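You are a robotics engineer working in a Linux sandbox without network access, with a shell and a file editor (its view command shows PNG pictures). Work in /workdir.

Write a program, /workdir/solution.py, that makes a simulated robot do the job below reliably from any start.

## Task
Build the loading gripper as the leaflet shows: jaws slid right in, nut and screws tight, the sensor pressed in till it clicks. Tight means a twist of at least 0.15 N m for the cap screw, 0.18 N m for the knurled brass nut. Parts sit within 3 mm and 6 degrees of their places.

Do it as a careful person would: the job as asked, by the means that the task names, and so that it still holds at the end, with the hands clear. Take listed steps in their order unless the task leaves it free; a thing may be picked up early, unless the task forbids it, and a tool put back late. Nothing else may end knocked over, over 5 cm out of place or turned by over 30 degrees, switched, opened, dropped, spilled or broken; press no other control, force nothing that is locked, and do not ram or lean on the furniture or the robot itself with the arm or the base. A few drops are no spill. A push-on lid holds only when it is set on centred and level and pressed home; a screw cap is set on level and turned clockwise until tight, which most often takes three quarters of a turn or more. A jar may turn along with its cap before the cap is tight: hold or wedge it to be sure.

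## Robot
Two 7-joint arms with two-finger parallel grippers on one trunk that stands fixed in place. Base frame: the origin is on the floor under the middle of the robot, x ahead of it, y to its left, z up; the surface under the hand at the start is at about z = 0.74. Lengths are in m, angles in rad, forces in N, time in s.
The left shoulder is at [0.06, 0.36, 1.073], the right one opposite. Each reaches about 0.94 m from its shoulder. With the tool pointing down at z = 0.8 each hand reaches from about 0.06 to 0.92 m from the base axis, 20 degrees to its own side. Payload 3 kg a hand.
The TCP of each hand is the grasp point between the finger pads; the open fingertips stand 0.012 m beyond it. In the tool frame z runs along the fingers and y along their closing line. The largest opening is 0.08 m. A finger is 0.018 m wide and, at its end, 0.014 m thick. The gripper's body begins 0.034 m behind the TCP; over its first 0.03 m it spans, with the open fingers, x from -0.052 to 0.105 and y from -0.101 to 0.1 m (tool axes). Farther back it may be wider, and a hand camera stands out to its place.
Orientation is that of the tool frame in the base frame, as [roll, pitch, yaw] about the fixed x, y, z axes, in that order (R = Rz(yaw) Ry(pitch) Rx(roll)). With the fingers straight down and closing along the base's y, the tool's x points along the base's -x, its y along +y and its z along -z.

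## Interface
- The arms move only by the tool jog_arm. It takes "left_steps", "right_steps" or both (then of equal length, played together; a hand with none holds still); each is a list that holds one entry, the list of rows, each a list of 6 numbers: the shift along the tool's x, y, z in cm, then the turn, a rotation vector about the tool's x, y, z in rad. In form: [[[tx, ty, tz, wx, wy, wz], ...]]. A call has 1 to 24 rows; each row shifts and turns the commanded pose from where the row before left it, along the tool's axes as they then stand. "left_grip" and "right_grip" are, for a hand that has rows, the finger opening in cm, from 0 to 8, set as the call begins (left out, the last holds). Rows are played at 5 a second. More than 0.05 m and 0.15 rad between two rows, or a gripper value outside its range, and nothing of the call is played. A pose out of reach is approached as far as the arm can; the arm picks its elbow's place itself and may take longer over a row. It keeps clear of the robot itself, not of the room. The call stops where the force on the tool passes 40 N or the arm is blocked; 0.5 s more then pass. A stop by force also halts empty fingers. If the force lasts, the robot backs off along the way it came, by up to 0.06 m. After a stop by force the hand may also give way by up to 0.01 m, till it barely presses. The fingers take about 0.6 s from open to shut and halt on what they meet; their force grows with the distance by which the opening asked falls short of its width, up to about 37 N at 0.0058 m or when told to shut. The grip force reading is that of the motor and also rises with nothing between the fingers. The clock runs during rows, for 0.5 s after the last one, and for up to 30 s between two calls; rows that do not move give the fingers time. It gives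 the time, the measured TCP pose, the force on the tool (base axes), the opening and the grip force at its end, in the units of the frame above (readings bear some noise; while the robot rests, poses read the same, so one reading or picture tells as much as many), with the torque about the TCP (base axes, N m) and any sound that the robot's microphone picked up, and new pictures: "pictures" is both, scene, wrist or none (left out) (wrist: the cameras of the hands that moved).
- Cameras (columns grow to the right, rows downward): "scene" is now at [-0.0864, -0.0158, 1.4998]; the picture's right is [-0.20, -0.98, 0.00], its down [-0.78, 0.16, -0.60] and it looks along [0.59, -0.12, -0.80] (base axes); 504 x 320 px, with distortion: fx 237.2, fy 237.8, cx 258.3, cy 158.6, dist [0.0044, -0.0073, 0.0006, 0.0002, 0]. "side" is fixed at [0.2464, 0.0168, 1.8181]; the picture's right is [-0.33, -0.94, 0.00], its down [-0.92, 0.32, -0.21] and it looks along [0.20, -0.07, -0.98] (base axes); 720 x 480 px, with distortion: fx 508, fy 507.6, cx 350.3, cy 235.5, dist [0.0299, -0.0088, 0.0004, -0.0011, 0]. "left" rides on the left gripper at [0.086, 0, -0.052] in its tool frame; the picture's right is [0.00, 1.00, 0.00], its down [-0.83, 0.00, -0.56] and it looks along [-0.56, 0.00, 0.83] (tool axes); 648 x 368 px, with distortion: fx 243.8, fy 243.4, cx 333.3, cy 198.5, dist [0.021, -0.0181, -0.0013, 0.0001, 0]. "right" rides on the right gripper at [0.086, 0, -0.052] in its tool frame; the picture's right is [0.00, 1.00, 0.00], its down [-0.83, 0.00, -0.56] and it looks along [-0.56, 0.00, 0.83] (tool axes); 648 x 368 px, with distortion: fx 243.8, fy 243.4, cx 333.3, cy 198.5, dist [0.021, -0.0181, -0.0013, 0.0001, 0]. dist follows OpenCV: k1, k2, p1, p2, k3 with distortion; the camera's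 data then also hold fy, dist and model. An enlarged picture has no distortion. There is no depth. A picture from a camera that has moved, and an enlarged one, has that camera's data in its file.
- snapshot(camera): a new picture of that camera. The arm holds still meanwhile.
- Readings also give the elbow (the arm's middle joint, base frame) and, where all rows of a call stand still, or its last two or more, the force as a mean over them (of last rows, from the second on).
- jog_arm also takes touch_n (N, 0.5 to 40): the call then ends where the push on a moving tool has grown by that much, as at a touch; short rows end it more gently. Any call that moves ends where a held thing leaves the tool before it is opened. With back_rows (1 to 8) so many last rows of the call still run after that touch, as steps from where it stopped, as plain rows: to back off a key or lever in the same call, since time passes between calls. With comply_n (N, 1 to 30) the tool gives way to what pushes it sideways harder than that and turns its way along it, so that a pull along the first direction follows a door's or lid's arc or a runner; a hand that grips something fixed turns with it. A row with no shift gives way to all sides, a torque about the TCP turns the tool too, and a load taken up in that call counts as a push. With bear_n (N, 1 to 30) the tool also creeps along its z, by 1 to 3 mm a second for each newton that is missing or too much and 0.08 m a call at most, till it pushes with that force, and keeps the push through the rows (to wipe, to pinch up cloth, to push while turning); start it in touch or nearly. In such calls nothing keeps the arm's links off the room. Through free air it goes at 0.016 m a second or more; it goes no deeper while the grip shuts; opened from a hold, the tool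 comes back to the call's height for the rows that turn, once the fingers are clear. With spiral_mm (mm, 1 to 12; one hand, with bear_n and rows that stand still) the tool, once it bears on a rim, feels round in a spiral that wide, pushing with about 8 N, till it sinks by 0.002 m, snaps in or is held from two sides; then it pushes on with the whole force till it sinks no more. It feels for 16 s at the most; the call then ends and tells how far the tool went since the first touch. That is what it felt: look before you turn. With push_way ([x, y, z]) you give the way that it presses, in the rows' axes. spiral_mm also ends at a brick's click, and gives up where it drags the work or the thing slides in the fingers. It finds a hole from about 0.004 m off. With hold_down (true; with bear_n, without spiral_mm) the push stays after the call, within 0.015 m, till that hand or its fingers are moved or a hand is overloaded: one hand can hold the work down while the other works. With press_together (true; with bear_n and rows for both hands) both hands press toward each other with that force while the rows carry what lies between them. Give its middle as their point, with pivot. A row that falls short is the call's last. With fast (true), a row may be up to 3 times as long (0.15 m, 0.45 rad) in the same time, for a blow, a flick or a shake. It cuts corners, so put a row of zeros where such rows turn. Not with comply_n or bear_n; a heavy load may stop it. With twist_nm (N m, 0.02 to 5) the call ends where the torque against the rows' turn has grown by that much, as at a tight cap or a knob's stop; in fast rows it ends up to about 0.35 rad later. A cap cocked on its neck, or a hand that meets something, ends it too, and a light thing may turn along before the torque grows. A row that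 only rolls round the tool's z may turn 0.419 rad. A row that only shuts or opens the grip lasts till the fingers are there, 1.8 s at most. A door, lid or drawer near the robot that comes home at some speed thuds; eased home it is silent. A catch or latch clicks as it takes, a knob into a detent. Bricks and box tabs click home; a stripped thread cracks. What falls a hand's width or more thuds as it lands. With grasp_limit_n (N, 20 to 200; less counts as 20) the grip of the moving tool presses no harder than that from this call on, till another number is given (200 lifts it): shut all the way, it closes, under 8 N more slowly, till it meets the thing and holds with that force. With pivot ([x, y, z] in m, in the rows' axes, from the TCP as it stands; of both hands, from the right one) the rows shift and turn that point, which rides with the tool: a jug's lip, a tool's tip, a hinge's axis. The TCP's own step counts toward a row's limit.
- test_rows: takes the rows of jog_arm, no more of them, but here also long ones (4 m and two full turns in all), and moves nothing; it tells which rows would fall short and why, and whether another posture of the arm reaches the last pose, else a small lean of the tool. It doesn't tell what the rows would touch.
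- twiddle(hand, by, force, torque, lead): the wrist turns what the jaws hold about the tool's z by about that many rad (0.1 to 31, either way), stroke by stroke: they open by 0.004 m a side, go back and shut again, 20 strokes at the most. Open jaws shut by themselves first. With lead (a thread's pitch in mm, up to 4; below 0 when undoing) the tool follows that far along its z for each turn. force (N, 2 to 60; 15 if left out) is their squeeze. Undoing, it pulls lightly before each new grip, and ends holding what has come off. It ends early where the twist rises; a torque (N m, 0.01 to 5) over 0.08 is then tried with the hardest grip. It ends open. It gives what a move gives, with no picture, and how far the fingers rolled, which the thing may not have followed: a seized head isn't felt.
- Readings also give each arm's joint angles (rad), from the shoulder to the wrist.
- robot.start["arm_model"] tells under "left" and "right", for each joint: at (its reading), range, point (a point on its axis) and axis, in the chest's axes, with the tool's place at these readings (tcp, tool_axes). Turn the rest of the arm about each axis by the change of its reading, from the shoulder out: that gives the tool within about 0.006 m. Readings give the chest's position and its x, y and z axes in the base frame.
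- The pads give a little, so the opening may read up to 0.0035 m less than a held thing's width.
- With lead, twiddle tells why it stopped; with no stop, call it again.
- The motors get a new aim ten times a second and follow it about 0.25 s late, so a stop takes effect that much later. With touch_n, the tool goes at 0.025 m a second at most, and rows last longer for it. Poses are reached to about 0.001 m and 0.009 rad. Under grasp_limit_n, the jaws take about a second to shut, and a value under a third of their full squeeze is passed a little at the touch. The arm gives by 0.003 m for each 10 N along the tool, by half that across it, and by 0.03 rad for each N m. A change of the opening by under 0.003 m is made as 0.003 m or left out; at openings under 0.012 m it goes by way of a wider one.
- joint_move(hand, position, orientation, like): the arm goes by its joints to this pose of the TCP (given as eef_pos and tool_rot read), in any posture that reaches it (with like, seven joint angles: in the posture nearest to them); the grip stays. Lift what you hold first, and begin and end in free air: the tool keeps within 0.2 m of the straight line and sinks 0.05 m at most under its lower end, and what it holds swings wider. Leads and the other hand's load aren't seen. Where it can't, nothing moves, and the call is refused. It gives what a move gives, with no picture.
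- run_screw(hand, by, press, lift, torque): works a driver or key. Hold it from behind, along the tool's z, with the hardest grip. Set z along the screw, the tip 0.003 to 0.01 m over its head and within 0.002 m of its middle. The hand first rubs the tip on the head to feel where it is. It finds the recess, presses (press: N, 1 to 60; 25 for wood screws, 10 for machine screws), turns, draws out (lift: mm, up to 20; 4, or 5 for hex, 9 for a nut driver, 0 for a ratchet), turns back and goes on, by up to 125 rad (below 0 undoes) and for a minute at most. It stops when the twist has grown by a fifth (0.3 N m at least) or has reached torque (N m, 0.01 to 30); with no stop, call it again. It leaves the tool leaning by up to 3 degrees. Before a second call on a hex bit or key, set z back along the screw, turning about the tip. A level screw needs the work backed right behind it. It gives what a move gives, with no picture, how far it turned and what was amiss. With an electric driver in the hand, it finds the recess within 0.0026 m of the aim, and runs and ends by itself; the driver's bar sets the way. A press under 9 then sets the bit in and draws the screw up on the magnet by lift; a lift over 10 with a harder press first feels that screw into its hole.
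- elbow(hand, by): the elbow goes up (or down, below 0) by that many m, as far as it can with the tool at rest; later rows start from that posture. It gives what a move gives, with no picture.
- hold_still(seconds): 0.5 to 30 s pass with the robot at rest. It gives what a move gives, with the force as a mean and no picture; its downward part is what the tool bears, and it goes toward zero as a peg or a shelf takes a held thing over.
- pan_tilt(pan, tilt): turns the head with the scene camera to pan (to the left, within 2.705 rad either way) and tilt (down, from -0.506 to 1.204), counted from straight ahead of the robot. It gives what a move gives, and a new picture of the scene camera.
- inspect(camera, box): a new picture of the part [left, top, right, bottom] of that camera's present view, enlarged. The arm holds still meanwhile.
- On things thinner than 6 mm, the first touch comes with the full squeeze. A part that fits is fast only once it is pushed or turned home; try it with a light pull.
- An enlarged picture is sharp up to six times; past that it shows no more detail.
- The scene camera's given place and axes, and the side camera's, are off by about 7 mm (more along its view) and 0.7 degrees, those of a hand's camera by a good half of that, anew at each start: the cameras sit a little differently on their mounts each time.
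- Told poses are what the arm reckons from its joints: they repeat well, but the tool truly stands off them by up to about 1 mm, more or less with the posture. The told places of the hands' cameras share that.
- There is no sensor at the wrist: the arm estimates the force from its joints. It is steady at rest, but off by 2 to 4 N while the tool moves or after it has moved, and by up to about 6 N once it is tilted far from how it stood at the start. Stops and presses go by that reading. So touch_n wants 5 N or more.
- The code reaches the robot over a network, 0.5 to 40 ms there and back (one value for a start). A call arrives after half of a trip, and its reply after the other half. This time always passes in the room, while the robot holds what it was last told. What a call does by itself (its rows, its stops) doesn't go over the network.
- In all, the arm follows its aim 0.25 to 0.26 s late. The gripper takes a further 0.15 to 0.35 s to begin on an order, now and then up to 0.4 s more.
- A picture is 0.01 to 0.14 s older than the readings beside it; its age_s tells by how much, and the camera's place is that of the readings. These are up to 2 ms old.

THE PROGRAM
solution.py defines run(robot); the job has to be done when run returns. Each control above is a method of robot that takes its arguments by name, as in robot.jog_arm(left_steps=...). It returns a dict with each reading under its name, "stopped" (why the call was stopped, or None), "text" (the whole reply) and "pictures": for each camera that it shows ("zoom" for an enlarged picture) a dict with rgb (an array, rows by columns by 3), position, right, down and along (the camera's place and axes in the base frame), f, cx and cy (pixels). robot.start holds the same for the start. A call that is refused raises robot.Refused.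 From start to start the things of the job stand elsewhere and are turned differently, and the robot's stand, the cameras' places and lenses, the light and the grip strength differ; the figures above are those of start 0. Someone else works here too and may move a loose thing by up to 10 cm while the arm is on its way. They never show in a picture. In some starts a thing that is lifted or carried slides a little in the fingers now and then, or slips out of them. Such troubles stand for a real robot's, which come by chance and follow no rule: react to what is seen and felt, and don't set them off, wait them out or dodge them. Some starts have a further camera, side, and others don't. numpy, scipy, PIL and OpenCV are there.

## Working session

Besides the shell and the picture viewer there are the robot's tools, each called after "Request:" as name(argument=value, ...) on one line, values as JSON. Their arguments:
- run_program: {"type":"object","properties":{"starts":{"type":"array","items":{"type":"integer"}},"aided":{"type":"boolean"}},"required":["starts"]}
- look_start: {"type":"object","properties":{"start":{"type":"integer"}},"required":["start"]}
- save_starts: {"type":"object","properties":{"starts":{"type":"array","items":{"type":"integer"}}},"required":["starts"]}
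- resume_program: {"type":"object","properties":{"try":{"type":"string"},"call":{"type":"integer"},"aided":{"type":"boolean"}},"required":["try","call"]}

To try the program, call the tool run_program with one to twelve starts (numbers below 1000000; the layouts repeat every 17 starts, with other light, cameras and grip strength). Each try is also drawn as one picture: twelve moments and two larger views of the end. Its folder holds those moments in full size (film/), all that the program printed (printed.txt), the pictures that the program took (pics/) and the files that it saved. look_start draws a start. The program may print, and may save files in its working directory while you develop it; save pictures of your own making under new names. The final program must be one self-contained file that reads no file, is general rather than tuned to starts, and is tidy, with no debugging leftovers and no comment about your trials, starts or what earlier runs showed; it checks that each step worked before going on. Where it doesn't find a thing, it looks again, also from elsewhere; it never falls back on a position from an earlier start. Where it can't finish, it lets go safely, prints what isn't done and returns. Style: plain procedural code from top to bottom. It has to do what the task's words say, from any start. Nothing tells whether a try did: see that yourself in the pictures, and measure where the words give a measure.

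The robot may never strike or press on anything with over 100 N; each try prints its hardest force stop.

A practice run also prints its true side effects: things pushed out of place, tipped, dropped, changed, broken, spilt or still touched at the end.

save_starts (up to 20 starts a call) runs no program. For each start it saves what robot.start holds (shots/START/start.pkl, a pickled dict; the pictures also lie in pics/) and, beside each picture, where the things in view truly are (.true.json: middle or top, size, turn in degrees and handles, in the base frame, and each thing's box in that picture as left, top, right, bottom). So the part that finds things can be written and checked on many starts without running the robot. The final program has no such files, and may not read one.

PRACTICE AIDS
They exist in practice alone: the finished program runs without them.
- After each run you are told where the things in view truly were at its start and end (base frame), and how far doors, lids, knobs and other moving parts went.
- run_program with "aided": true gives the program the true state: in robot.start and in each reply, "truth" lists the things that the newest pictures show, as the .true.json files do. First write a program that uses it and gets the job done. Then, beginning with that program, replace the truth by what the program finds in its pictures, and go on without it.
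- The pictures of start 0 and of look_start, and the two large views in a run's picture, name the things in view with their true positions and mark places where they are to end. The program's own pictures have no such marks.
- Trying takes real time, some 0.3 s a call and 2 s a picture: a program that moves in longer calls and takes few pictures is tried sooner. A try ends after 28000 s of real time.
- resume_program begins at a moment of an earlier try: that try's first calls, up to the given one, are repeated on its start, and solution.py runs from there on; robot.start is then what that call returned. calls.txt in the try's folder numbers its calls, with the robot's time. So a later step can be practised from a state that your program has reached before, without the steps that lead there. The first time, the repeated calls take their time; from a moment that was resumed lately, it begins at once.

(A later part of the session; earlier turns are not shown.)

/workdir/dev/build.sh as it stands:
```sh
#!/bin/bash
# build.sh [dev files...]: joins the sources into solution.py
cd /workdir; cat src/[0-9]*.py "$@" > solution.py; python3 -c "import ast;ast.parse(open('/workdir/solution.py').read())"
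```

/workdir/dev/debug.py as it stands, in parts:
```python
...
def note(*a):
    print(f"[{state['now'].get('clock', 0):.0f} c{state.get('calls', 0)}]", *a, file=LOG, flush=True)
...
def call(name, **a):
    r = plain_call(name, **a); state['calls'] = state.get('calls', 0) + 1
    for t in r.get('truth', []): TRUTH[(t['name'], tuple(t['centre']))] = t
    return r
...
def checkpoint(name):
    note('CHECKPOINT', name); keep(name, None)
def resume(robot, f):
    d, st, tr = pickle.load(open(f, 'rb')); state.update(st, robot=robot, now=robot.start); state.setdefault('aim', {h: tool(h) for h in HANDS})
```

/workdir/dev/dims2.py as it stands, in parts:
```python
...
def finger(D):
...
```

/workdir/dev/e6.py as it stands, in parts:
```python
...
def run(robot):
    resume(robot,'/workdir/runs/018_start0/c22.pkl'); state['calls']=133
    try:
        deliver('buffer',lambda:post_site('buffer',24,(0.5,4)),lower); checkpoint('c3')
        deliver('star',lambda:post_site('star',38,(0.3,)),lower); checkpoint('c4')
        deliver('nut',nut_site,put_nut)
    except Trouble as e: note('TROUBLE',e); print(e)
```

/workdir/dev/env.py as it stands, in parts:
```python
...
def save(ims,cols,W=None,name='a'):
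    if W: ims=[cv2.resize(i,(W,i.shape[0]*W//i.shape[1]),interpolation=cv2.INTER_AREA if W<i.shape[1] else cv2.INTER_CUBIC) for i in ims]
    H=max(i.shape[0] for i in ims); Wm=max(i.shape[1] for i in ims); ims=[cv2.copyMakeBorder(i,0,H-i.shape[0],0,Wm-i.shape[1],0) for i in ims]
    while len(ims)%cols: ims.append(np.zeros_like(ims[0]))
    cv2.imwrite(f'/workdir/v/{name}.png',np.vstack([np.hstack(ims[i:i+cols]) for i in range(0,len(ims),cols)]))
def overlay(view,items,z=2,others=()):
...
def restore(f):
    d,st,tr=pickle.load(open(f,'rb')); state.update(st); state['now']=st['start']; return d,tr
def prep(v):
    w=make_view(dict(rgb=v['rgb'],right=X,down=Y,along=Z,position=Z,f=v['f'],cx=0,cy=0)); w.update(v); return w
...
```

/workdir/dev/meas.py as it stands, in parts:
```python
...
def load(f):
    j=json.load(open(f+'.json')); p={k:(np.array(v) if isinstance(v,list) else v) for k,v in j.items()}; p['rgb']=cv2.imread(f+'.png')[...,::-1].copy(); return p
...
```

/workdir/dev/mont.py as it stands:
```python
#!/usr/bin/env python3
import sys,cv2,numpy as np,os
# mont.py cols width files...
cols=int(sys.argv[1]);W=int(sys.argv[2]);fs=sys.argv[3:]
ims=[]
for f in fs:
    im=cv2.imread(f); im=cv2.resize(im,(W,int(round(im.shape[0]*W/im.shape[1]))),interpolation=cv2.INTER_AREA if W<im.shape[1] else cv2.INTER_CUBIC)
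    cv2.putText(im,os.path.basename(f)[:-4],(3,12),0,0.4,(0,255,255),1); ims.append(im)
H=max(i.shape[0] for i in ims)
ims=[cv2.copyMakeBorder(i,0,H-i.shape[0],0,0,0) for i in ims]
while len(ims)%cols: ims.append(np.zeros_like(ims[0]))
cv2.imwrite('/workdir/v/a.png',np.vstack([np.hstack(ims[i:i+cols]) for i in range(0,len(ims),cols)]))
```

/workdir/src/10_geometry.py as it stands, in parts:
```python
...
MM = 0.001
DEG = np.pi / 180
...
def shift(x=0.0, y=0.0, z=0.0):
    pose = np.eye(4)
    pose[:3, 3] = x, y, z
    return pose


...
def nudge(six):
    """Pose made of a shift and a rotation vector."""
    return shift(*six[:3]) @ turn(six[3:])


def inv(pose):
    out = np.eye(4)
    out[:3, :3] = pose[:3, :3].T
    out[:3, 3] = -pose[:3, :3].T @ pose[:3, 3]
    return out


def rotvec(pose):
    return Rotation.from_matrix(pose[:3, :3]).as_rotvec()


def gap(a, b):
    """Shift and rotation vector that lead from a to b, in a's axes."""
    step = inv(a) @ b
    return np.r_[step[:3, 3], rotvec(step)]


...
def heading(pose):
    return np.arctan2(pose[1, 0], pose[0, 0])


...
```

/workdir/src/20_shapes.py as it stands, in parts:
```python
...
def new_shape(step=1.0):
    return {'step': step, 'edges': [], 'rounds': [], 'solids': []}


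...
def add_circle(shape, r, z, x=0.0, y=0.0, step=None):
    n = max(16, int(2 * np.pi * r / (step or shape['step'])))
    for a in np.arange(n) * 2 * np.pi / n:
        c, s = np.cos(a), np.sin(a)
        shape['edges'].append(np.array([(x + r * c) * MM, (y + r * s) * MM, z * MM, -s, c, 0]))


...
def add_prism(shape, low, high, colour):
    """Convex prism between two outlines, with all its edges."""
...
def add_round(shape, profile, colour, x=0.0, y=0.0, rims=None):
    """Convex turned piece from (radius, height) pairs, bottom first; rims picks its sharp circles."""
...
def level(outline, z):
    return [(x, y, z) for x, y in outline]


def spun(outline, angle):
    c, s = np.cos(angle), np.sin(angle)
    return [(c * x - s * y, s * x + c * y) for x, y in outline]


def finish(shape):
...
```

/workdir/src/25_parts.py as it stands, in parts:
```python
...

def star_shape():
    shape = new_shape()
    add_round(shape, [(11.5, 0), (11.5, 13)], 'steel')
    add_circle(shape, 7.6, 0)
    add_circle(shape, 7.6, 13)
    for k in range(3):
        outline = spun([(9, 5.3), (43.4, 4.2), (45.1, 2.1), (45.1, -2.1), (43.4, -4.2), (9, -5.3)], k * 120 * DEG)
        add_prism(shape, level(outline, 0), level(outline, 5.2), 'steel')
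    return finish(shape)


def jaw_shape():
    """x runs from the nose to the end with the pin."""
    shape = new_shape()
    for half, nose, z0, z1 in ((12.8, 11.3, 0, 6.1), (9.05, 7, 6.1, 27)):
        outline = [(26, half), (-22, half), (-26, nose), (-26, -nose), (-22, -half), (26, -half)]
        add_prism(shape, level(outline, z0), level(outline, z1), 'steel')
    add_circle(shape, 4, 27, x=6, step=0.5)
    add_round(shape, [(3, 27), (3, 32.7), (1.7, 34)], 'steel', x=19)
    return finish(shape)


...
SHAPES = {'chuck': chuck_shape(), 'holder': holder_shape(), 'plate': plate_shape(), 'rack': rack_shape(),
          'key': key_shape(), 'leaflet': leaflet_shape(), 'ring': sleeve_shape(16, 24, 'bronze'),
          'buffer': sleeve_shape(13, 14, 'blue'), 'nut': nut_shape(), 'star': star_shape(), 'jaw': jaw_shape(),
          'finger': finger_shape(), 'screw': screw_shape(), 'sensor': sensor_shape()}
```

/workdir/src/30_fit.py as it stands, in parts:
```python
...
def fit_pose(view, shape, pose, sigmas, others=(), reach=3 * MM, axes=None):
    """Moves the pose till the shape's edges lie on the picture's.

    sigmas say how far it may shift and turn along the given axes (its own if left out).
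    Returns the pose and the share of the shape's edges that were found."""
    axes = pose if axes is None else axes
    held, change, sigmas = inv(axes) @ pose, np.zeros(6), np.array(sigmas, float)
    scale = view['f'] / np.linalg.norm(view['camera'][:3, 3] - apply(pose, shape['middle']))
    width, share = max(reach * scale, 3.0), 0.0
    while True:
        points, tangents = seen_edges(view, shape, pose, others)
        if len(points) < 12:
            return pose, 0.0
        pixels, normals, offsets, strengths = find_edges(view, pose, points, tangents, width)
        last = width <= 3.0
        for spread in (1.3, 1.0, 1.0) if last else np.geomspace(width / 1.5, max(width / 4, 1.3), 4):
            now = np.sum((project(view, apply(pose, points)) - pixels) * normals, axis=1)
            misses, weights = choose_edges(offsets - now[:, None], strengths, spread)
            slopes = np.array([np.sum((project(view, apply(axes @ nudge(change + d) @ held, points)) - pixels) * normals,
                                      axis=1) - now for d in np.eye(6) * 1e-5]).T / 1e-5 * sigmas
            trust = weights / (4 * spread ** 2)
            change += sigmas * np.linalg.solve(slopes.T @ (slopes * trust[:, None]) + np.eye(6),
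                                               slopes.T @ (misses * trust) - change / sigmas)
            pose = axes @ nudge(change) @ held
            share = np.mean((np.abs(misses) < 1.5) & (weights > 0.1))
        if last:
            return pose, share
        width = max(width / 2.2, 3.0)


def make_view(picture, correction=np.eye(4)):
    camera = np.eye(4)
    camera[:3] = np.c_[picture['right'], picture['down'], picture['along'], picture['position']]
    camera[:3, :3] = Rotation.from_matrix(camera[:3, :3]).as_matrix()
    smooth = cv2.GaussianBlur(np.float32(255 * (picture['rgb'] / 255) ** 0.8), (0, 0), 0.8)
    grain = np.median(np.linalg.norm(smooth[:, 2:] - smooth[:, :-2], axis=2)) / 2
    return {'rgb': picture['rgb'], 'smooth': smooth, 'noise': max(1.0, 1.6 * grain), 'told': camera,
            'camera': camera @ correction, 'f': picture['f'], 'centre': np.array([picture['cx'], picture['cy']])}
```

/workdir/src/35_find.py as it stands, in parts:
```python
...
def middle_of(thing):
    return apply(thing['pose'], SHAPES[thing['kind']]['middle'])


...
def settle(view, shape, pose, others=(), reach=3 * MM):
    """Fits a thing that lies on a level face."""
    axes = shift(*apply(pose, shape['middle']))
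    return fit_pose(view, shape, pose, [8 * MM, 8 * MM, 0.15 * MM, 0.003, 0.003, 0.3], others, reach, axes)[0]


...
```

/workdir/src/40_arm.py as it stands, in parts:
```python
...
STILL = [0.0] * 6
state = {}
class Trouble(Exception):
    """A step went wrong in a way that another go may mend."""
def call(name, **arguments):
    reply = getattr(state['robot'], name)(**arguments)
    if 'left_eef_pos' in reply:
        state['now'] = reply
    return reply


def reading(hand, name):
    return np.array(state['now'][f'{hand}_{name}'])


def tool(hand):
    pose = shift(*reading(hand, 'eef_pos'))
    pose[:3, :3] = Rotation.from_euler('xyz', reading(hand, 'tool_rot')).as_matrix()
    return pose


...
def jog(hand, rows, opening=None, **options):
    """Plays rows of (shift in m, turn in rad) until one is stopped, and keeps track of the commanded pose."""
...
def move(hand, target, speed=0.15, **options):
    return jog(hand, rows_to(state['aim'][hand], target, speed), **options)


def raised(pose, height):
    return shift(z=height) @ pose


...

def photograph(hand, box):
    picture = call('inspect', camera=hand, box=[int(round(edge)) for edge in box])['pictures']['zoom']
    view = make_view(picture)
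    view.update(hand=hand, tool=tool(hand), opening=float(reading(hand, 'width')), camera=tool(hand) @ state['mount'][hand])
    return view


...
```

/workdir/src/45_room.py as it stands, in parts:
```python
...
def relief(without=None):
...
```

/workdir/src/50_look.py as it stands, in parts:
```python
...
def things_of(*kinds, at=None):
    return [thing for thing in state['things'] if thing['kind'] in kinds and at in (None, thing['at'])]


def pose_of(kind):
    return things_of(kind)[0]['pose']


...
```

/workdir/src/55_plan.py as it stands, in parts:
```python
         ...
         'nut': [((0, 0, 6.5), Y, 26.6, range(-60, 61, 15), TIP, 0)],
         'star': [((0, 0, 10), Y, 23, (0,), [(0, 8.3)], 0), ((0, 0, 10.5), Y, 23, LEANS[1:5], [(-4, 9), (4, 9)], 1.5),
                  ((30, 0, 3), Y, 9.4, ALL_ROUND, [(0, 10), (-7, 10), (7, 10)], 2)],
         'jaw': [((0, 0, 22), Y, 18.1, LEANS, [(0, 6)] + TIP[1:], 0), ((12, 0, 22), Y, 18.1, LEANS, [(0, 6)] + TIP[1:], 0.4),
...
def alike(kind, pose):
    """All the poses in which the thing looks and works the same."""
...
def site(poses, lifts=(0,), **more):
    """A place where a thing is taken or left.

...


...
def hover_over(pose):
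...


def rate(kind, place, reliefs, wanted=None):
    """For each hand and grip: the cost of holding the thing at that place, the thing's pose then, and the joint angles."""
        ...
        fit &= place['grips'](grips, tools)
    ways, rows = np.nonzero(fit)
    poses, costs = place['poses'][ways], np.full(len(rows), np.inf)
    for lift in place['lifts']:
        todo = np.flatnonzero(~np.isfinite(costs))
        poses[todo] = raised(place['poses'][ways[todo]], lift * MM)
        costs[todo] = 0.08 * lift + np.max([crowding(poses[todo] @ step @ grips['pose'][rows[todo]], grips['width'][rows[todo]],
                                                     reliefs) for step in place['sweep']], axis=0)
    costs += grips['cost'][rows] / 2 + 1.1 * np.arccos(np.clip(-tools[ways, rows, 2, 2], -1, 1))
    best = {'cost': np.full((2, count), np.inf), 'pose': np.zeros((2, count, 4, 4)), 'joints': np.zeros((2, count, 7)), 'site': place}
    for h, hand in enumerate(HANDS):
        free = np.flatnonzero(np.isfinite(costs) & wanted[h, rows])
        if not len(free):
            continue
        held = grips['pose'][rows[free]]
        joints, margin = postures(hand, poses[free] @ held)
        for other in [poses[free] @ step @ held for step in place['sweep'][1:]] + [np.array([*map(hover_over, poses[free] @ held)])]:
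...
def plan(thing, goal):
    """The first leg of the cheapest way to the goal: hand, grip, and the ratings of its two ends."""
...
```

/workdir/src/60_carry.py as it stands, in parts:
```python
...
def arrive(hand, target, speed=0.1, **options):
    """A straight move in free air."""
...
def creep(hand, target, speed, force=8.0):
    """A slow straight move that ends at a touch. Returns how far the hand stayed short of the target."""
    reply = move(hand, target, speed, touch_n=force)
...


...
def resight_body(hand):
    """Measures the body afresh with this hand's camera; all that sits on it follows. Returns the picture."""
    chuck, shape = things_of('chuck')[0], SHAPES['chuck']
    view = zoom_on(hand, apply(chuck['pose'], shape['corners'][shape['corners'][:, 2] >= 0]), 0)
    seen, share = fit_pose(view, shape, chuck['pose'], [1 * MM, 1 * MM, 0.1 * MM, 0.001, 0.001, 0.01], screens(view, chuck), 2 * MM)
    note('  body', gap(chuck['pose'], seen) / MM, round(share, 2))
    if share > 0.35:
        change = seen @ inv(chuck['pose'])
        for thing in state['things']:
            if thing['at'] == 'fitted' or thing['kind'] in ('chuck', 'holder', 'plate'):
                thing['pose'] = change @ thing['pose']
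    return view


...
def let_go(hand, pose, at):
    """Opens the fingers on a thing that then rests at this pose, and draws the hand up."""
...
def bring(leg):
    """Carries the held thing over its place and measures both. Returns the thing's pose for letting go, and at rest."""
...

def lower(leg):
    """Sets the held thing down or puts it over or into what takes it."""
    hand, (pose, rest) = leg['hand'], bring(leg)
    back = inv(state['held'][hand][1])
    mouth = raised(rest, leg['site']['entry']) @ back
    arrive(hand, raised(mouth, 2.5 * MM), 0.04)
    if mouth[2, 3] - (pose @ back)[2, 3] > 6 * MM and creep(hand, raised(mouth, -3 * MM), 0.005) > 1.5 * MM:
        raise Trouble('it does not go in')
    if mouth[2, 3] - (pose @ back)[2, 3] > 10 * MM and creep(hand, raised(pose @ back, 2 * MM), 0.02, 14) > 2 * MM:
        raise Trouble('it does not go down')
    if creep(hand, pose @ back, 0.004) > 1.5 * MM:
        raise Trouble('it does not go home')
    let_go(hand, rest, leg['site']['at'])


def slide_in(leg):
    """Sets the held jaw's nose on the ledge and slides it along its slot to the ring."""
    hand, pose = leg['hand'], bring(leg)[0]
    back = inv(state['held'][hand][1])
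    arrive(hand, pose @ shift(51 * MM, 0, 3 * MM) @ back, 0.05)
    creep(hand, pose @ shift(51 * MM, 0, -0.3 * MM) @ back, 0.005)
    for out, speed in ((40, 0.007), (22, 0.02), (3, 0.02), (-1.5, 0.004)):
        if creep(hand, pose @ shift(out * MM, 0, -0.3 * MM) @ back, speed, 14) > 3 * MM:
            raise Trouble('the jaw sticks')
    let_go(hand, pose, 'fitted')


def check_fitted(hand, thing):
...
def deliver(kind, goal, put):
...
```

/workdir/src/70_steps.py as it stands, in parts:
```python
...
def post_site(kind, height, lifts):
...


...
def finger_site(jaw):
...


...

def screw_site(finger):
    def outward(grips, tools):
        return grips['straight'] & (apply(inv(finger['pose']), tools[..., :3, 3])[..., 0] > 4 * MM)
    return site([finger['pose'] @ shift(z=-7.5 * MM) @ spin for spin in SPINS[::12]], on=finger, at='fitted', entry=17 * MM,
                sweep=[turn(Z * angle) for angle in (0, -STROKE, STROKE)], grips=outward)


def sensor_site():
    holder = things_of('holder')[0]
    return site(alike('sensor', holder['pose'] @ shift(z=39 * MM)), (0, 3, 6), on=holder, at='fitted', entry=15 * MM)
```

```bash
cd /workdir; python3 - <<'EOF'
def sub(f, a, b, n=1):
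    s=open(f).read(); assert a in s, (f,a); open(f,'w').write(s.replace(a,b,n))
f='src/25_parts.py'
s=open(f).read()
i=s.index('def star_shape'); j=s.index('def jaw_shape')
s=s[:i]+'''def star_shape():
    shape = new_shape()
    add_round(shape, [(11.5, 0), (12, 0.45), (12, 12.45), (11.4, 13.05)], 'steel', rims=[1, 2, 3])
    for radius, z in ((7.35, 0.45), (7.35, 12.55), (7.8, 13.05)):
        add_circle(shape, radius, z)
    for k in range(3):
        outline = spun([(9, 5.5), (43.7, 4.3), (45.7, 0), (43.7, -4.3), (9, -5.5)], k * 120 * DEG)
        add_prism(shape, level(outline, 0.45), level(outline, 3.95), 'steel')
    return finish(shape)


'''+s[j:]
open(f,'w').write(s)
sub('src/55_plan.py',"'star': [((0, 0, 10), Y, 23, (0,), [(0, 8.3)], 0), ((0, 0, 10.5), Y, 23,","'star': [((0, 0, 9.5), Y, 24, (0,), [(0, 8)], 0), ((0, 0, 10), Y, 24,")
sub('src/55_plan.py',"((30, 0, 3), Y, 9.4,","((30, 0, 2.5), Y, 9.6,")
sub('src/35_find.py',"[8 * MM, 8 * MM, 0.15 * MM, 0.003, 0.003, 0.3]","[8 * MM, 8 * MM, 0.4 * MM, 0.003, 0.003, 0.3]")
f='src/60_carry.py'
sub(f,"[1 * MM, 1 * MM, 0.1 * MM, 0.001, 0.001, 0.01]","[1 * MM, 1 * MM, 1 * MM, 0.001, 0.001, 0.01]")
s=open(f).read()
i=s.index('def lower'); j=s.index('def slide_in')
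s=s[:i]+'''def downward(hand):
    return (-tool(hand)[2, :3]).tolist()


def enter(hand, mouth, depth):
    """Takes the held thing that far into or over what takes it, feeling for the way if it lands on the rim.

    mouth is the tool's pose when the two just meet. Returns the sideways shift that the tool was led by."""
    arrive(hand, raised(mouth, 2.5 * MM), 0.04)
    if creep(hand, raised(mouth, -depth), 0.005, 10) > depth - 2.5 * MM:
        reply = jog(hand, [STILL] * 3, bear_n=9, spiral_mm=3.5, push_way=downward(hand))
        note('  spiral', (tool(hand) - mouth)[:3, 3] / MM, reply['text'].splitlines()[-1])
        if mouth[2, 3] - tool(hand)[2, 3] < 2.5 * MM:
            raise Trouble('it does not go in')
    aside = (tool(hand) - mouth)[:2, 3]
    return shift(*aside * (np.linalg.norm(aside) > 0.7 * MM))


def lower(leg):
    """Sets the held thing down or puts it over or into what takes it."""
    hand, (pose, rest) = leg['hand'], bring(leg)
    back = inv(state['held'][hand][1])
    mouth, end = raised(rest, leg['site']['entry']) @ back, pose @ back
    way = mouth[2, 3] - end[2, 3]
    if way > 4 * MM:
        end = enter(hand, mouth, min(way, 6 * MM)) @ end
    else:
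        arrive(hand, raised(end, 4 * MM), 0.04)
    if way > 12 * MM and creep(hand, raised(end, 3 * MM), 0.02, 14) > 3 * MM:
        raise Trouble('it does not go down')
    if tool(hand)[2, 3] > end[2, 3] + 0.5 * MM and creep(hand, end, 0.005, 10) > 2.5 * MM:
        raise Trouble('it does not go home')
    let_go(hand, rest, leg['site']['at'])


'''+s[j:]
open(f,'w').write(s)
EOF
python3 - <<'EOF'
s=open('/workdir/dev/e6.py').read()
s=s.replace("runs/018_start0/c22.pkl'); state['calls']=133","runs/019_start0/c3.pkl'); state['calls']=157").replace("        deliver('buffer',lambda:post_site('buffer',24,(0.5,4)),lower); checkpoint('c3')\n","")
open('/workdir/dev/e6.py','w').write(s)
EOF
dev/build.sh dev/debug.py dev/e6.py
```

```text
(no output)
```

Request:
resume_program(try="019_start0", call=157)

```text
start 0: the program ran to its end; ended at 279 s after 48 calls; force stops 0; side effects: none; picture: runs/020_start0/film.png
truly, at the start (base frame, m): base jaw middle [0.61, 0.056, 0.757], turned 103.0 degrees; gripper finger middle [0.346, 0.01, 0.765], turned -73.0 degrees; base jaw middle [0.527, 0.054, 0.757], turned 45.0 degrees; gripper finger middle [0.441, 0.242, 0.765], turned -120.0 degrees; base jaw middle [0.513, 0.163, 0.757], turned -36.0 degrees; gripper finger middle [0.522, 0.292, 0.765], turned -138.0 degrees; bronze ring middle [0.522, -0.184, 0.752], turned 47.0 degrees; blue buffer middle [0.384, 0.171, 0.747], turned -87.0 degrees; pusher star middle [0.42, -0.188, 0.747], turned -148.0 degrees; cap screw middle [0.588, -0.203, 0.745], turned 140.0 degrees; cap screw middle [0.414, -0.303, 0.745], turned 37.0 degrees; cap screw middle [0.562, -0.339, 0.745], turned 153.0 degrees; knurled brass nut middle [0.442, -0.463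, 0.746], turned 117.0 degrees; green sensor middle [0.565, -0.5, 0.749], turned 10.0 degrees; cross-handled hex key middle [0.652, -0.345, 0.798], turned -83.0 degrees; screw rack middle [0.51, -0.34, 0.754], turned -90.0 degrees
truly, at the end (base frame, m): base jaw middle [0.581, -0.034, 0.813], turned 60.0 degrees; gripper finger middle [0.346, 0.01, 0.765], turned -73.0 degrees; base jaw middle [0.518, -0.07, 0.813], turned -180.0 degrees; gripper finger middle [0.441, 0.242, 0.765], turned -120.0 degrees; base jaw middle [0.581, -0.106, 0.813], turned -60.0 degrees; gripper finger middle [0.522, 0.292, 0.765], turned -138.0 degrees; bronze ring middle [0.56, -0.07, 0.808], turned 176.0 degrees; blue buffer middle [0.56, -0.07, 0.827], turned -43.0 degrees; pusher star middle [0.555, -0.079, 0.841], turned 150.0 degrees; cap screw middle [0.588, -0.203, 0.745], turned 140.0 degrees; cap screw middle [0.414, -0.303, 0.745], turned 37.0 degrees; cap screw middle [0.562, -0.339, 0.745], turned 153.0 degrees; knurled brass nut middle [0.56, -0.07, 0.859], turned 109.0 degrees; green sensor middle [0.565, -0.5, 0.749], turned 10.0 degrees; leaflet middle [0.834, -0.066, 0.873], turned -86.0 degrees; cross-handled hex key middle [0.652, -0.345, 0.798], turned -83.0 degrees
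end
```

```bash
cd /workdir; sed 's/  */ /g' runs/020_start0/log.txt | cut -c1-520
```

```text
[195 c157] plan star left to fitted 1.48 0.44 1.04 tilts [0, 0] grip [ 0. 0. 17.5]
[201 c161] sight star [-1.067 -1.257 0.063 -0.433 -1.14 -2.82 ] 0.86
[203 c162] arrive 0 [ 0.477 0.4 0.337 0.189 -1.097 0.488]
[203 c163] sight star [-0.784 0.584 2.209 -0.157 4.208 -2.163] 0.9
[204 c164] arrive 0 [ 0.555 -0.255 0.428 5.909 0.869 2.654]
[205 c165] creep [ 0.052 -0.17 -0.391 5.907 -1.131 2.653] [2.2 1.3 1. ] 
[206 c166] creep [ 0.159 -0.368 0.008 5.909 0.869 2.654] [2.7 1.6 1.6] 
[207 c167] grip 22.9 36.3 [2.8 1.3 0.9]
[210 c169] held [ 0.432 -0.189 1.316 -4.345 -1.511 4.379] 0.52 0.92 22.9
[213 c171] body [-0.513 -0.653 1.034 -0.213 0.021 0.896] 0.89
[213 c172] held [-0.068 -0.069 0.027 -1.747 -0.77 -6.713] 0.9 0.9 22.9
[215 c173] arrive 0 [-0.252 -0.684 -0.154 1.467 0.901 4.08 ]
[217 c174] creep [-0.729 -0.264 0.342 1.467 0.901 4.08 ] [3.4 0.5 1.4] 
[218 c175] creep [0.086 0.052 0.141 1.467 0.901 4.08 ] [2.6 0.8 1.3] 
[219 c176] creep [ 0.1 -0.168 0.643 1.467 0.901 4.08 ] [2.1 0.3 1.3] 
[222 c180] body [-0.013 0.223 -0.898 -0.309 0.106 -8.248] 0.89
[222 c181] fitted star [ 0.225 -0.237 1.998 -2.161 -2.086 0.409] 0.83
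[222 c181] CHECKPOINT c4
[222 c181] plan nut right to fitted 1.34 0.82 0.53 tilts [0, 0] grip [ 0. 0. 13.5]
[228 c185] sight nut [-0.005 -0.419 0.003 -0.572 0.303 -0. ] 0.86
[230 c186] arrive 0 [ 0.066 -0.669 0.081 -1.092 -0.236 -0.224]
[230 c187] sight nut [-0.191 0.682 0.538 0.781 0.801 -0. ] 0.96
[231 c188] arrive 0 [-0.314 -0.865 0.343 0.211 2.841 -0.225]
[232 c189] creep [ 0.034 -0.665 0.852 0.211 2.841 -0.225] [-0.1 -0.4 0. ] 
[233 c190] creep [-0.255 -0.369 0.051 0.211 0.841 -0.224] [ 0. -0.7 -0.3] 
[234 c191] grip 26.0 36.4 [ 0. -0.7 -0.4]
[237 c193] held [-0.274 -0.2 0.325 -1.658 2.085 -0. ] 0.94 0.94 26.0
[241 c195] body [ 1.398 -0.117 0.257 -0.152 0.357 4.529] 0.9
[241 c196] held [ 0.178 0.002 -0.11 -0.169 2.576 -0.004] 0.98 0.98 26.0
[242 c197] arrive 0 [-0.075 0.152 -0.133 2.387 1.177 -1.137]
[244 c198] creep [-0.343 0.388 0.469 2.387 1.177 -1.137] [-1.1 0.4 -0.5] 
[246 c199] bear [560.1 -70.5 868.4] -75 F [-6.8 -3.6 5.3] T [-0.2 -0.03 0.03] w 0.026 37.2 []
[246 c199] nut z [ -0.384 0.003 59.165 4.627 0.606 784.284]
[246 c199] CHECKPOINT c5a
[248 c200] turn [559.2 -70.4 868. ] -132 F [-6.2 -2.3 5. ] T [-0.17 -0.2 -0.12] w 0.026 36.7 []
[248 c200] nut z [ -0.815 0.434 58.761 4.652 1.17 -215.735]
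[249 c201] turn [559. -69.7 868. ] 170 F [-9.1 -1.1 7.9] T [-0.01 -0.07 -0.12] w 0.026 36.7 []
[249 c201] nut z [ -0.582 0.821 58.761 9.622 -3.768 -1215.898]
[251 c202] turn [559.4 -69.2 867.7] 113 F [-5.8 -2.1 5.1] T [ 0.02 -0.04 -0.1 ] w 0.026 37.0 []
[251 c202] nut z [ -0.262 0.925 58.462 11.42 -3.313 -2210.905]
[251 c203] held [ 0.111 -0.092 0.048 2.598 -3.623 -0.005] 0.95 0.95 26.0
[251 c203] CHECKPOINT c5b
[279 c204] twiddle [559.9 -70. 866.6] 114 F [0. 1.1 0.2] T [-0.16 0.05 -0.09] w 0.0413 0.0 ['fingers rolled: 6.283', 'strokes: 3']
[279 c205] nut seen [ -0.256 0.909 57.164 0.139 -4.096 785.397]
[279 c205] CHECKPOINT c5c
[279 c205] TROUBLE end
```

```bash
cd /workdir; cat > dev/e6.py <<'EOF'
def say(tag,h,r):
    note(tag,(tool(h)[:3,3]/MM).round(1),round(heading(tool(h))/DEG),'F',reading(h,'force'),'T',reading(h,'torque'),'w',reading(h,'width'),reading(h,'grip_force'),
         [l for l in r['text'].splitlines() if not l.startswith(('left_','right_','chest','head','clock','left j','right j'))], [k for k in r if not k.startswith(('left','right','chest','head','clock','text','pictures'))])
def run(robot):
    resume(robot,'/workdir/runs/020_start0/c5c.pkl'); state['calls']=205
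    h='right'; nut=state['held'].pop(h)[0]; nut.update(at='fitted',pose=pose_of('chuck')@shift(z=51*MM))
    try:
        for i in range(3):
            t0=time.time(); r=call('twiddle',hand=h,by=31,force=25,lead=1.25,torque=0.3); say('twiddle',h,r); note(time.time()-t0)
            if r['stopped'] or 'twist' in r['text']: break
        state['aim'][h]=tool(h); move(h,hover_over(tool(h)),0.1)
        check_fitted(h,nut); check_fitted(h,things_of('star')[0])
        checkpoint('c6')
        for jaw in things_of('jaw'):
            deliver('finger',lambda:finger_site(jaw),lower); checkpoint('c7')
    except Trouble as e: note('TROUBLE',e); print(e)
EOF
dev/build.sh dev/debug.py dev/e6.py
```

```text
(no output)
```

Request:
resume_program(try="020_start0", call=205)

```text
start 0: the program ran to its end; ended at 489 s after 79 calls; force stops 0; side effects: none; picture: runs/021_start0/film.png
truly, at the start (base frame, m): base jaw middle [0.61, 0.056, 0.757], turned 103.0 degrees; gripper finger middle [0.346, 0.01, 0.765], turned -73.0 degrees; base jaw middle [0.527, 0.054, 0.757], turned 45.0 degrees; gripper finger middle [0.441, 0.242, 0.765], turned -120.0 degrees; base jaw middle [0.513, 0.163, 0.757], turned -36.0 degrees; gripper finger middle [0.522, 0.292, 0.765], turned -138.0 degrees; bronze ring middle [0.522, -0.184, 0.752], turned 47.0 degrees; blue buffer middle [0.384, 0.171, 0.747], turned -87.0 degrees; pusher star middle [0.42, -0.188, 0.747], turned -148.0 degrees; cap screw middle [0.588, -0.203, 0.745], turned 140.0 degrees; cap screw middle [0.414, -0.303, 0.745], turned 37.0 degrees; cap screw middle [0.562, -0.339, 0.745], turned 153.0 degrees; knurled brass nut middle [0.442, -0.463, 0.746], turned 117.0 degrees; green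 sensor middle [0.565, -0.5, 0.749], turned 10.0 degrees; cross-handled hex key middle [0.652, -0.345, 0.798], turned -83.0 degrees; screw rack middle [0.51, -0.34, 0.754], turned -90.0 degrees
truly, at the end (base frame, m): base jaw middle [0.581, -0.034, 0.813], turned 60.0 degrees; gripper finger middle [0.581, -0.108, 0.848], turned -60.0 degrees; base jaw middle [0.518, -0.07, 0.813], turned -180.0 degrees; gripper finger middle [0.583, -0.032, 0.848], turned 60.0 degrees; base jaw middle [0.58, -0.106, 0.813], turned -60.0 degrees; gripper finger middle [0.516, -0.069, 0.848], turned 180.0 degrees; bronze ring middle [0.56, -0.07, 0.808], turned 176.0 degrees; blue buffer middle [0.56, -0.07, 0.827], turned -43.0 degrees; pusher star middle [0.555, -0.079, 0.84], turned 150.0 degrees; cap screw middle [0.588, -0.203, 0.745], turned 140.0 degrees; cap screw middle [0.414, -0.303, 0.745], turned 37.0 degrees; cap screw middle [0.562, -0.339, 0.745], turned 153.0 degrees; knurled brass nut middle [0.56, -0.07, 0.853], turned -99.0 degrees; green sensor middle [0.565, -0.5, 0.749], turned 10.0 degrees; leaflet middle [0.834, -0.066, 0.873], turned -86.0 degrees; cross-handled hex key middle [0.652, -0.345, 0.798], turned -83.0 degrees
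```

```bash
cd /workdir; sed 's/  */ /g' runs/021_start0/log.txt | cut -c1-520
```

```text
[346 c206] twiddle [559.6 -69.3 865. ] 73 F [0.4 1.2 0.8] T [-0.2 0.01 0. ] w 0.0411 0.1 ['fingers rolled: 16.406', 'strokes: 6'] ['stopped', 'fingers rolled', 'strokes']
[346 c206] 47.11310172080994
[407 c207] twiddle [560.5 -70.2 864.3] 147 F [-0.5 -0.9 0.3] T [-0.07 0.01 -0.06] w 0.0406 0.1 ['fingers rolled: 11.973', 'strokes: 6', 'stopped: the twist at the wrist rose to the torque asked for'] ['stopped', 'fingers rolled', 'strokes']
[407 c207] 54.37751626968384
[409 c209] body [-0.369 0.719 -0.496 0.038 -0.189 0.862] 0.9
[409 c210] fitted nut [-0.031 0.68 2.005 5.453 -2.096 0.119] 0.91
[409 c211] body [ 0.038 -0.213 0.399 0.132 -0.725 1.971] 0.89
[409 c212] fitted star [ 0.005 0.429 -0.677 -3.677 -3.512 -7.51 ] 0.83
[409 c212] CHECKPOINT c6
[409 c212] plan finger right to fitted 0.81 0.38 0.43 tilts [0, 0] grip [-21.5 0. 40. ]
[416 c215] sight finger [ 0.411 1.237 -0.847 0.58 -9.124 11.414] 0.84
[418 c216] arrive 0 [-0.548 0.313 0.93 0.776 -2.159 -0.619]
[418 c217] sight finger [ 0.728 -0.058 0.615 2.413 -1.32 0.207] 0.93
[418 c218] arrive 0 [-0.356 -0.343 0.239 -1.453 -1.478 -0.827]
[420 c219] creep [-0.033 -0.183 0.109 -1.453 0.522 -0.824] [-1. -0.8 1.2] 
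[421 c220] creep [-0.073 -0.046 -0.291 -1.453 -1.478 -0.827] [-1.3 -0.6 1.6] 
[422 c221] grip 21.6 36.7 [-1.3 -0.6 1.6]
[424 c223] held [ 0.019 -0.304 0.247 -1.543 2.154 1.428] 0.85 0.85 21.6
[429 c225] body [ 0.251 -0.582 0.177 0.297 -0.022 1.02 ] 0.93
[429 c226] base jaw [ 0.276 0.167 -0.049 -0.021 0.06 -4.78 ] 0.98
[429 c227] held [ 0.055 0.011 -0.042 -1.008 0.533 -2.555] 0.9 0.9 21.6
[431 c228] arrive 0 [ 0.165 0.085 -0.556 3.525 1.738 -1.016]
[433 c229] creep [ 0.577 0.193 -0.058 3.525 1.738 -1.016] [-0.1 -0.4 0.1] 
[434 c230] creep [ 0.787 -0.044 0.141 3.525 1.738 -1.016] [-0.3 -0.4 -0.4] 
[437 c234] body [-0.376 0.264 -0.366 0.238 0.059 -2.526] 0.97
[437 c235] fitted finger [ 1.009 0.176 -0.674 0.88 -7.705 3.039] 0.87
[437 c235] CHECKPOINT c7
[437 c235] plan finger left to fitted 0.7 0.36 0.34 tilts [0, 0] grip [-21.5 0. 40. ]
[443 c239] sight finger [-1.315 0.916 -1.124 -0.748 -3.743 9.269] 0.87
[444 c240] arrive 0 [-0.074 -0.3 0.102 -0.311 -0.316 -3.174]
[444 c241] sight finger [0.028 0.105 0.631 1.572 2.133 0.775] 0.88
[445 c242] arrive 0 [-0.043 -0.533 -0.075 1.258 -2.452 -3.949]
[447 c243] creep [-0.202 -0.808 0.563 1.258 -2.452 -3.949] [-0.4 0.6 0.5] 
[448 c244] creep [-0.201 -0.808 0.363 1.258 -2.452 -3.949] [ 0. -0.8 -0.2] 
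[449 c245] grip 21.6 37.3 [ 0. -0.2 -0.8]
[452 c247] held [ 1.183 -0.249 -0.476 0.373 -16.017 0.291] 0.82 0.89 21.6
[456 c250] body [-0.861 -0.379 0.94 -0.423 0.044 -5.835] 0.92
[456 c251] base jaw [ 0.475 -0.185 -0.341 -0.139 1.26 4.002] 0.89
[456 c252] held [-0.141 0.053 0.094 -2.385 20.599 -1.239] 0.77 0.77 21.6
[458 c253] arrive 0 [ 0.222 0.016 0.391 3.707 -1.501 4.34 ]
[460 c254] creep [ 0.322 -0.084 0.491 3.707 -1.501 4.34 ] [ 2.3 -0.3 1.4] 
[461 c255] creep [ 0.019 -0.184 -0.108 3.707 -1.501 4.34 ] [2.6 0. 1.5] 
[464 c259] body [ 0.213 0.377 -0.505 0.081 -0.235 4.844] 0.91
[464 c260] fitted finger [-0.241 -0.11 -0.357 -2.709 3.606 -2.477] 0.8
[464 c260] CHECKPOINT c7
[464 c260] plan finger left to fitted 0.63 0.19 0.44 tilts [0, 1] grip [-21.5 0. 40. ]
[467 c263] sight finger [ 0.417 0.512 -0.612 -0.605 -7.286 -0.23 ] 0.86
[469 c264] arrive 0 [-0.149 -0.57 0.213 -1.942 -5.325 1.746]
[469 c265] sight finger [ 0.384 0.404 0.429 -0.497 -0.563 3.577] 0.94
[470 c266] arrive 0 [-0.139 -0.738 0.592 -1.452 -5.89 -3.829]
[471 c267] creep [-0.278 0.055 0.307 -1.436 -5.891 -1.829] [2.2 0.3 1.2] 
[472 c268] creep [-0.343 -0.069 0.607 -1.436 -5.891 -1.829] [2.2 0.7 1.4] 
[474 c269] grip 21.6 37.1 [2.3 0.7 1.6]
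[476 c271] held [ 0.443 -0.189 -0.173 1.846 -5.522 -4.237] 0.88 0.88 21.6
[479 c274] body [-0.293 0.783 1.379 0.217 0.465 4.777] 0.93
[479 c275] base jaw [ -0.623 -0.249 0.345 0.05 -0.346 -12.2 ] 0.73
[479 c276] held [-0.11 -0.021 0.102 -0.45 0.251 0.958] 0.89 0.89 21.6
[481 c277] arrive 0 [-0.088 -0.457 -0.123 1.228 6.279 5.378]
[484 c278] creep [ 0.868 0.31 2.672 1.233 9.27 -2.625] [ 2.4 -2. 4. ] 
[484 c279] creep [ 0.136 -0.039 0.976 3.237 4.273 -1.616] [ 4.3 -1.5 2. ] 
[489 c283] body [ 1.244 -0.382 1.166 0.378 -0.034 -5.112] 0.62
[489 c284] fitted finger [ -0.494 -0.489 -1.051 -1.229 3.099 -36.475] 0.36
[489 c284] CHECKPOINT c7
```

```bash
cd /workdir; dev/mont.py 3 520 runs/021_start0/s0{210,212,235,260,275,284}.jpg; ls runs/021_start0/pics | tail -6
```

```text
320_zoom.json
320_zoom.png
327_zoom.json
327_zoom.png
328_zoom.json
328_zoom.png
```

View /workdir/v/a.png

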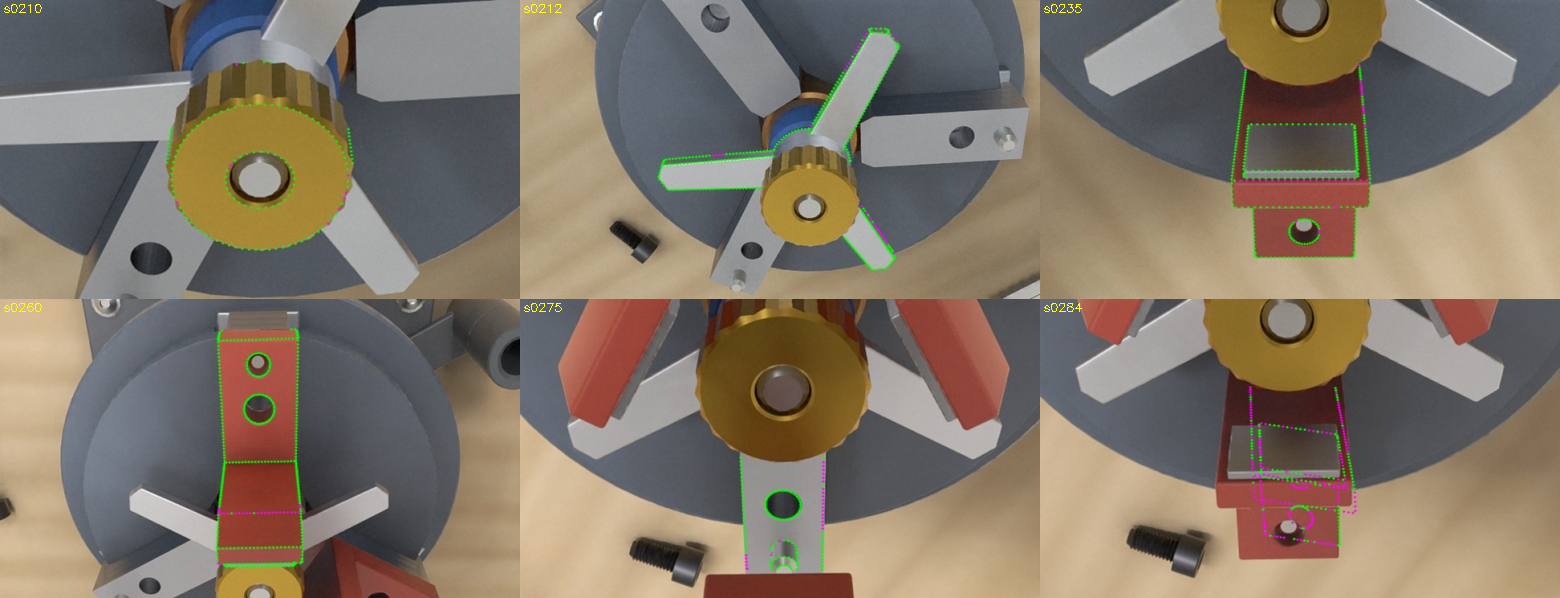

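```bash
cd /workdir; cat > /tmp/q.py <<'EOF'
exec(open('/workdir/dev/env.py').read())
ims=[]
for n in (275,284):
    v,kind,pose,things,held=pickle.load(open(f'runs/021_start0/s0{n}.pkl','rb')); v=prep(v)
    ch=things[0][1]
    for k,p,a in things:
        if a=='fitted' and k in('jaw','finger'): print(k,(gap(ch,p)/[MM,MM,MM,DEG,DEG,DEG]).round(1))
    print('fit',(gap(ch,pose)/[MM,MM,MM,DEG,DEG,DEG]).round(1))
    ims.append(overlay(v,[(SHAPES[k],p) for k,p,a in things if a in('fitted','fixed')],1))
save(ims,2,780)
EOF
python3 /tmp/q.py; cat runs/021_start0/pics/328_zoom.json
```

```text
finger [47.7 -0.  27.2 -0.  -0.6 -0.1]
finger [-22.5  41.6  27.3  -0.6   0.1 119.9]
jaw [40.8 -0.2  0.9 -0.1 -0.1 -0.3]
jaw [-19.9  36.5   0.8  -0.3   0.2 120.1]
jaw [ -20.9  -36.1    0.7   -0.1   -0.  -119.8]
fit [ -20.8  -35.4    1.    -0.1   -0.1 -120.5]
finger [42.5  0.5 27.9 -0.  -0.6 -0.1]
finger [-18.9  39.9  26.7  -0.6   0.1 119.9]
finger [ -20.6  -39.5   27.4   -0.1   -0.1 -120.5]
jaw [36.   0.2  1.6 -0.1 -0.1 -0.3]
jaw [-17.1  35.1   0.4  -0.3   0.2 120.1]
jaw [ -18.7  -34.5    0.7   -0.1   -0.1 -120.5]
fit [ -20.8  -38.8   26.3    0.     0.1 -122.6]
{"position": [0.529, -0.0175, 0.9999], "right": [0.8695, 0.4938, -0.005], "down": [0.4122, -0.7204, 0.5577], "along": [0.2719, -0.487, -0.83], "f": 1207.7, "cx": 308.2, "cy": 252.8, "age_s": 0.11}
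```

View /workdir/v/a.png

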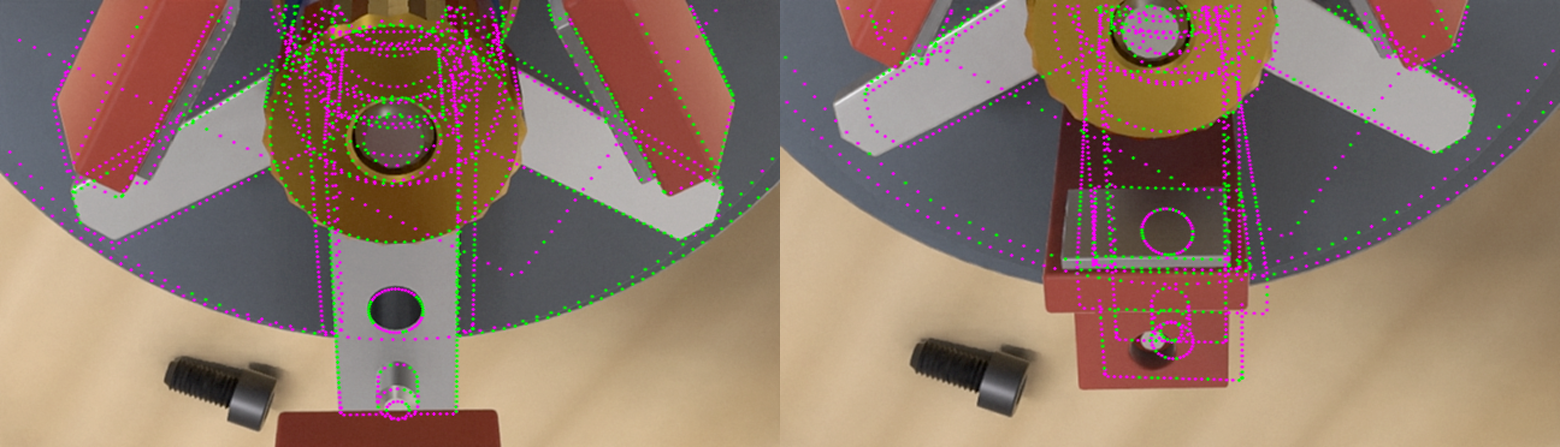

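```bash
cd /workdir; python3 - <<'EOF'
def sub(f, a, b, n=1):
    s=open(f).read(); assert a in s, (f,a); open(f,'w').write(s.replace(a,b,n))
sub('src/10_geometry.py','''def gap(a, b):''','''def squared(pose):
    """The pose without the rounding errors in its axes."""
    return nudge(np.r_[pose[:3, 3], rotvec(pose)])


def gap(a, b):''')
sub('src/30_fit.py',"    axes = pose if axes is None else axes\n    held, change, sigmas = inv(axes) @ pose,","    axes = squared(pose if axes is None else axes)\n    held, change, sigmas = squared(inv(axes) @ pose),")
sub('src/30_fit.py',"""    camera[:3, :3] = Rotation.from_matrix(camera[:3, :3]).as_matrix()
""","")
sub('src/30_fit.py',"def make_view(picture, correction=np.eye(4)):","def make_view(picture):")
sub('src/30_fit.py',"""'told': camera,
            'camera': camera @ correction,""","""
            'camera': squared(camera),""")
sub('src/30_fit.py',"1.6 * grain), \n","1.6 * grain),\n")
sub('src/40_arm.py',"""    if 'left_eef_pos' in reply:
        state['now'] = reply
""","""    if 'left_eef_pos' in reply:
        state['now'] = reply
    state['at rest'] = name in ('inspect', 'hold_still')
""")
sub('src/40_arm.py',"""def photograph(hand, box):
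""","""def photograph(hand, box):
    if not state['at rest']:
        call('hold_still', seconds=0.5)  # pictures are older than the readings, so the arm has to have settled
""")
sub('dev/debug.py',"state.setdefault('aim'","state['at rest'] = False; [t.update(pose=squared(t['pose'])) for t in state['things']]; state.setdefault('aim'")
EOF
cat > /tmp/q.py <<'EOF'
exec(open('/workdir/dev/env.py').read())
restore('runs/021_start0/c6.pkl'); ch=pose_of('chuck'); print(np.linalg.det(ch))
for t in state['things']: t['pose']=squared(t['pose'])
fs=things_of('finger')
for f,j in zip(fs,things_of('jaw')): f.update(pose=j['pose']@shift(6*MM,0,27*MM),at='fitted')
keep=lambda *a:0
pickle.dump((None,{k:v for k,v in state.items() if k!='now'},[]),open('runs/021_start0/c7fix.pkl','wb'))
for f in fs:
    for th in things_of('screw'):
        t0=time.time()
        try: leg=plan(th,screw_site(f))
        except Trouble as e: print(e)
        print('    ',round(time.time()-t0,1))
EOF
python3 /tmp/q.py
```

```text
0.9999933312055643
plan screw right to table 13.3 0.52 0.6 tilts [2, 2] grip [ 8.923  0.    22.175]
     15.2
plan screw left to rack 8.93 0.48 1.94 tilts [13, 67] grip [-7.167  0.    27.216]
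     13.1
no hand can take the screw to its place
     15.1
plan screw right to table 13.22 0.52 0.6 tilts [2, 2] grip [ 8.923  0.    22.175]
     15.4
plan screw left to rack 8.84 0.48 1.94 tilts [13, 67] grip [-7.167  0.    27.216]
     13.2
no hand can take the screw to its place
     15.2
plan screw right to table 13.4 0.52 0.6 tilts [2, 2] grip [ 8.923  0.    22.175]
     15.5
plan screw left to rack 9.03 0.48 1.94 tilts [13, 67] grip [-7.167  0.    27.216]
     13.5
no hand can take the screw to its place
     15.6
```

```bash
cd /workdir; python3 - <<'EOF'
def sub(f, a, b, n=1):
    s=open(f).read(); assert a in s, (f,a); open(f,'w').write(s.replace(a,b,n))
sub('src/55_plan.py',"    costs += grips['cost'][rows] / 2 + 1.1 * np.arccos(np.clip(-tools[ways, rows, 2, 2], -1, 1))","    tilts = np.arccos(np.clip(-tools[ways, rows, 2, 2], -1, 1))\n    costs += grips['cost'][rows] / 2 + 0.8 * tilts + 0.6 * tilts ** 2")
s=open('src/70_steps.py').read()
i=s.index('def screw_site'); j=s.index('def sensor_site')
s=s[:i]+'''def screw_site(finger):
    return site(alike('screw', finger['pose'] @ shift(z=-1 * MM)), (0, 2), on=finger, at='fitted', entry=10.5 * MM)


'''+s[j:]
open('src/70_steps.py','w').write(s)
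EOF
cat > /tmp/q.py <<'EOF'
exec(open('/workdir/dev/env.py').read())
restore('runs/021_start0/c7fix.pkl'); fs=things_of('finger')
for th in things_of('screw'):
    print((th['pose'][:3,3]/MM).round(), th['pose'][:3,2]); r=rate('screw',site(alike('screw',th['pose'])),relief(th)); print(np.isfinite(r['cost']).sum(1),r['cost'].min(1))
    for f in fs:
        t0=time.time()
        try: leg=plan(th,screw_site(f))
        except Trouble as e: print(e)
        print('    ',round(time.time()-t0,1))
for t in state['things']: print(t['kind'],(middle_of(t)/MM).round())
EOF
python3 /tmp/q.py
```

```text
[ 550. -344.  744.] [0.871 0.463 0.164]
[ 0 34] [  inf 0.515]
plan screw right to table 6.82 0.65 0.71 tilts [9, 9] grip [ 9.  0. 21.]
     17.1
plan screw right to table 6.76 0.51 0.68 tilts [2, 2] grip [-8.923  0.    22.175]
     17.5
plan screw right to fitted 3.69 0.96 2.73 tilts [6, 75] grip [-8.693  0.    23.329]
     2.0
[ 427. -305.  744.] [-0.956  0.244  0.164]
[124  92] [0.164 0.678]
plan screw left to fitted 2.41 0.53 1.88 tilts [21, 60] grip [-7.794  0.    25.5  ]
     2.0
plan screw left to fitted 2.51 0.53 1.98 tilts [21, 60] grip [-7.794  0.    25.5  ]
     2.0
plan screw right to fitted 3.69 1.22 2.47 tilts [6, 75] grip [ 8.693  0.    23.329]
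     1.9
[ 575. -205.  744.] [0.954 0.253 0.164]
[0 0] [inf inf]
no hand can take the screw to its place
     16.6
no hand can take the screw to its place
     16.7
no hand can take the screw to its place
     16.7
chuck [560. -70. 799.]
leaflet [832. -67. 873.]
holder [508.  18. 768.]
plate [558. -67. 749.]
rack [ 509. -340.  754.]
finger [582. -32. 848.]
finger [515. -70. 849.]
finger [ 582. -108.  848.]
key [ 652. -343.  795.]
star [555. -61. 842.]
nut [560. -70. 852.]
ring [560. -70. 808.]
buffer [560. -69. 827.]
jaw [581. -34. 813.]
jaw [518. -70. 814.]
jaw [ 580. -107.  813.]
sensor [ 566. -499.  750.]
screw [ 561. -339.  746.]
screw [ 415. -301.  746.]
screw [ 587. -202.  746.]
```

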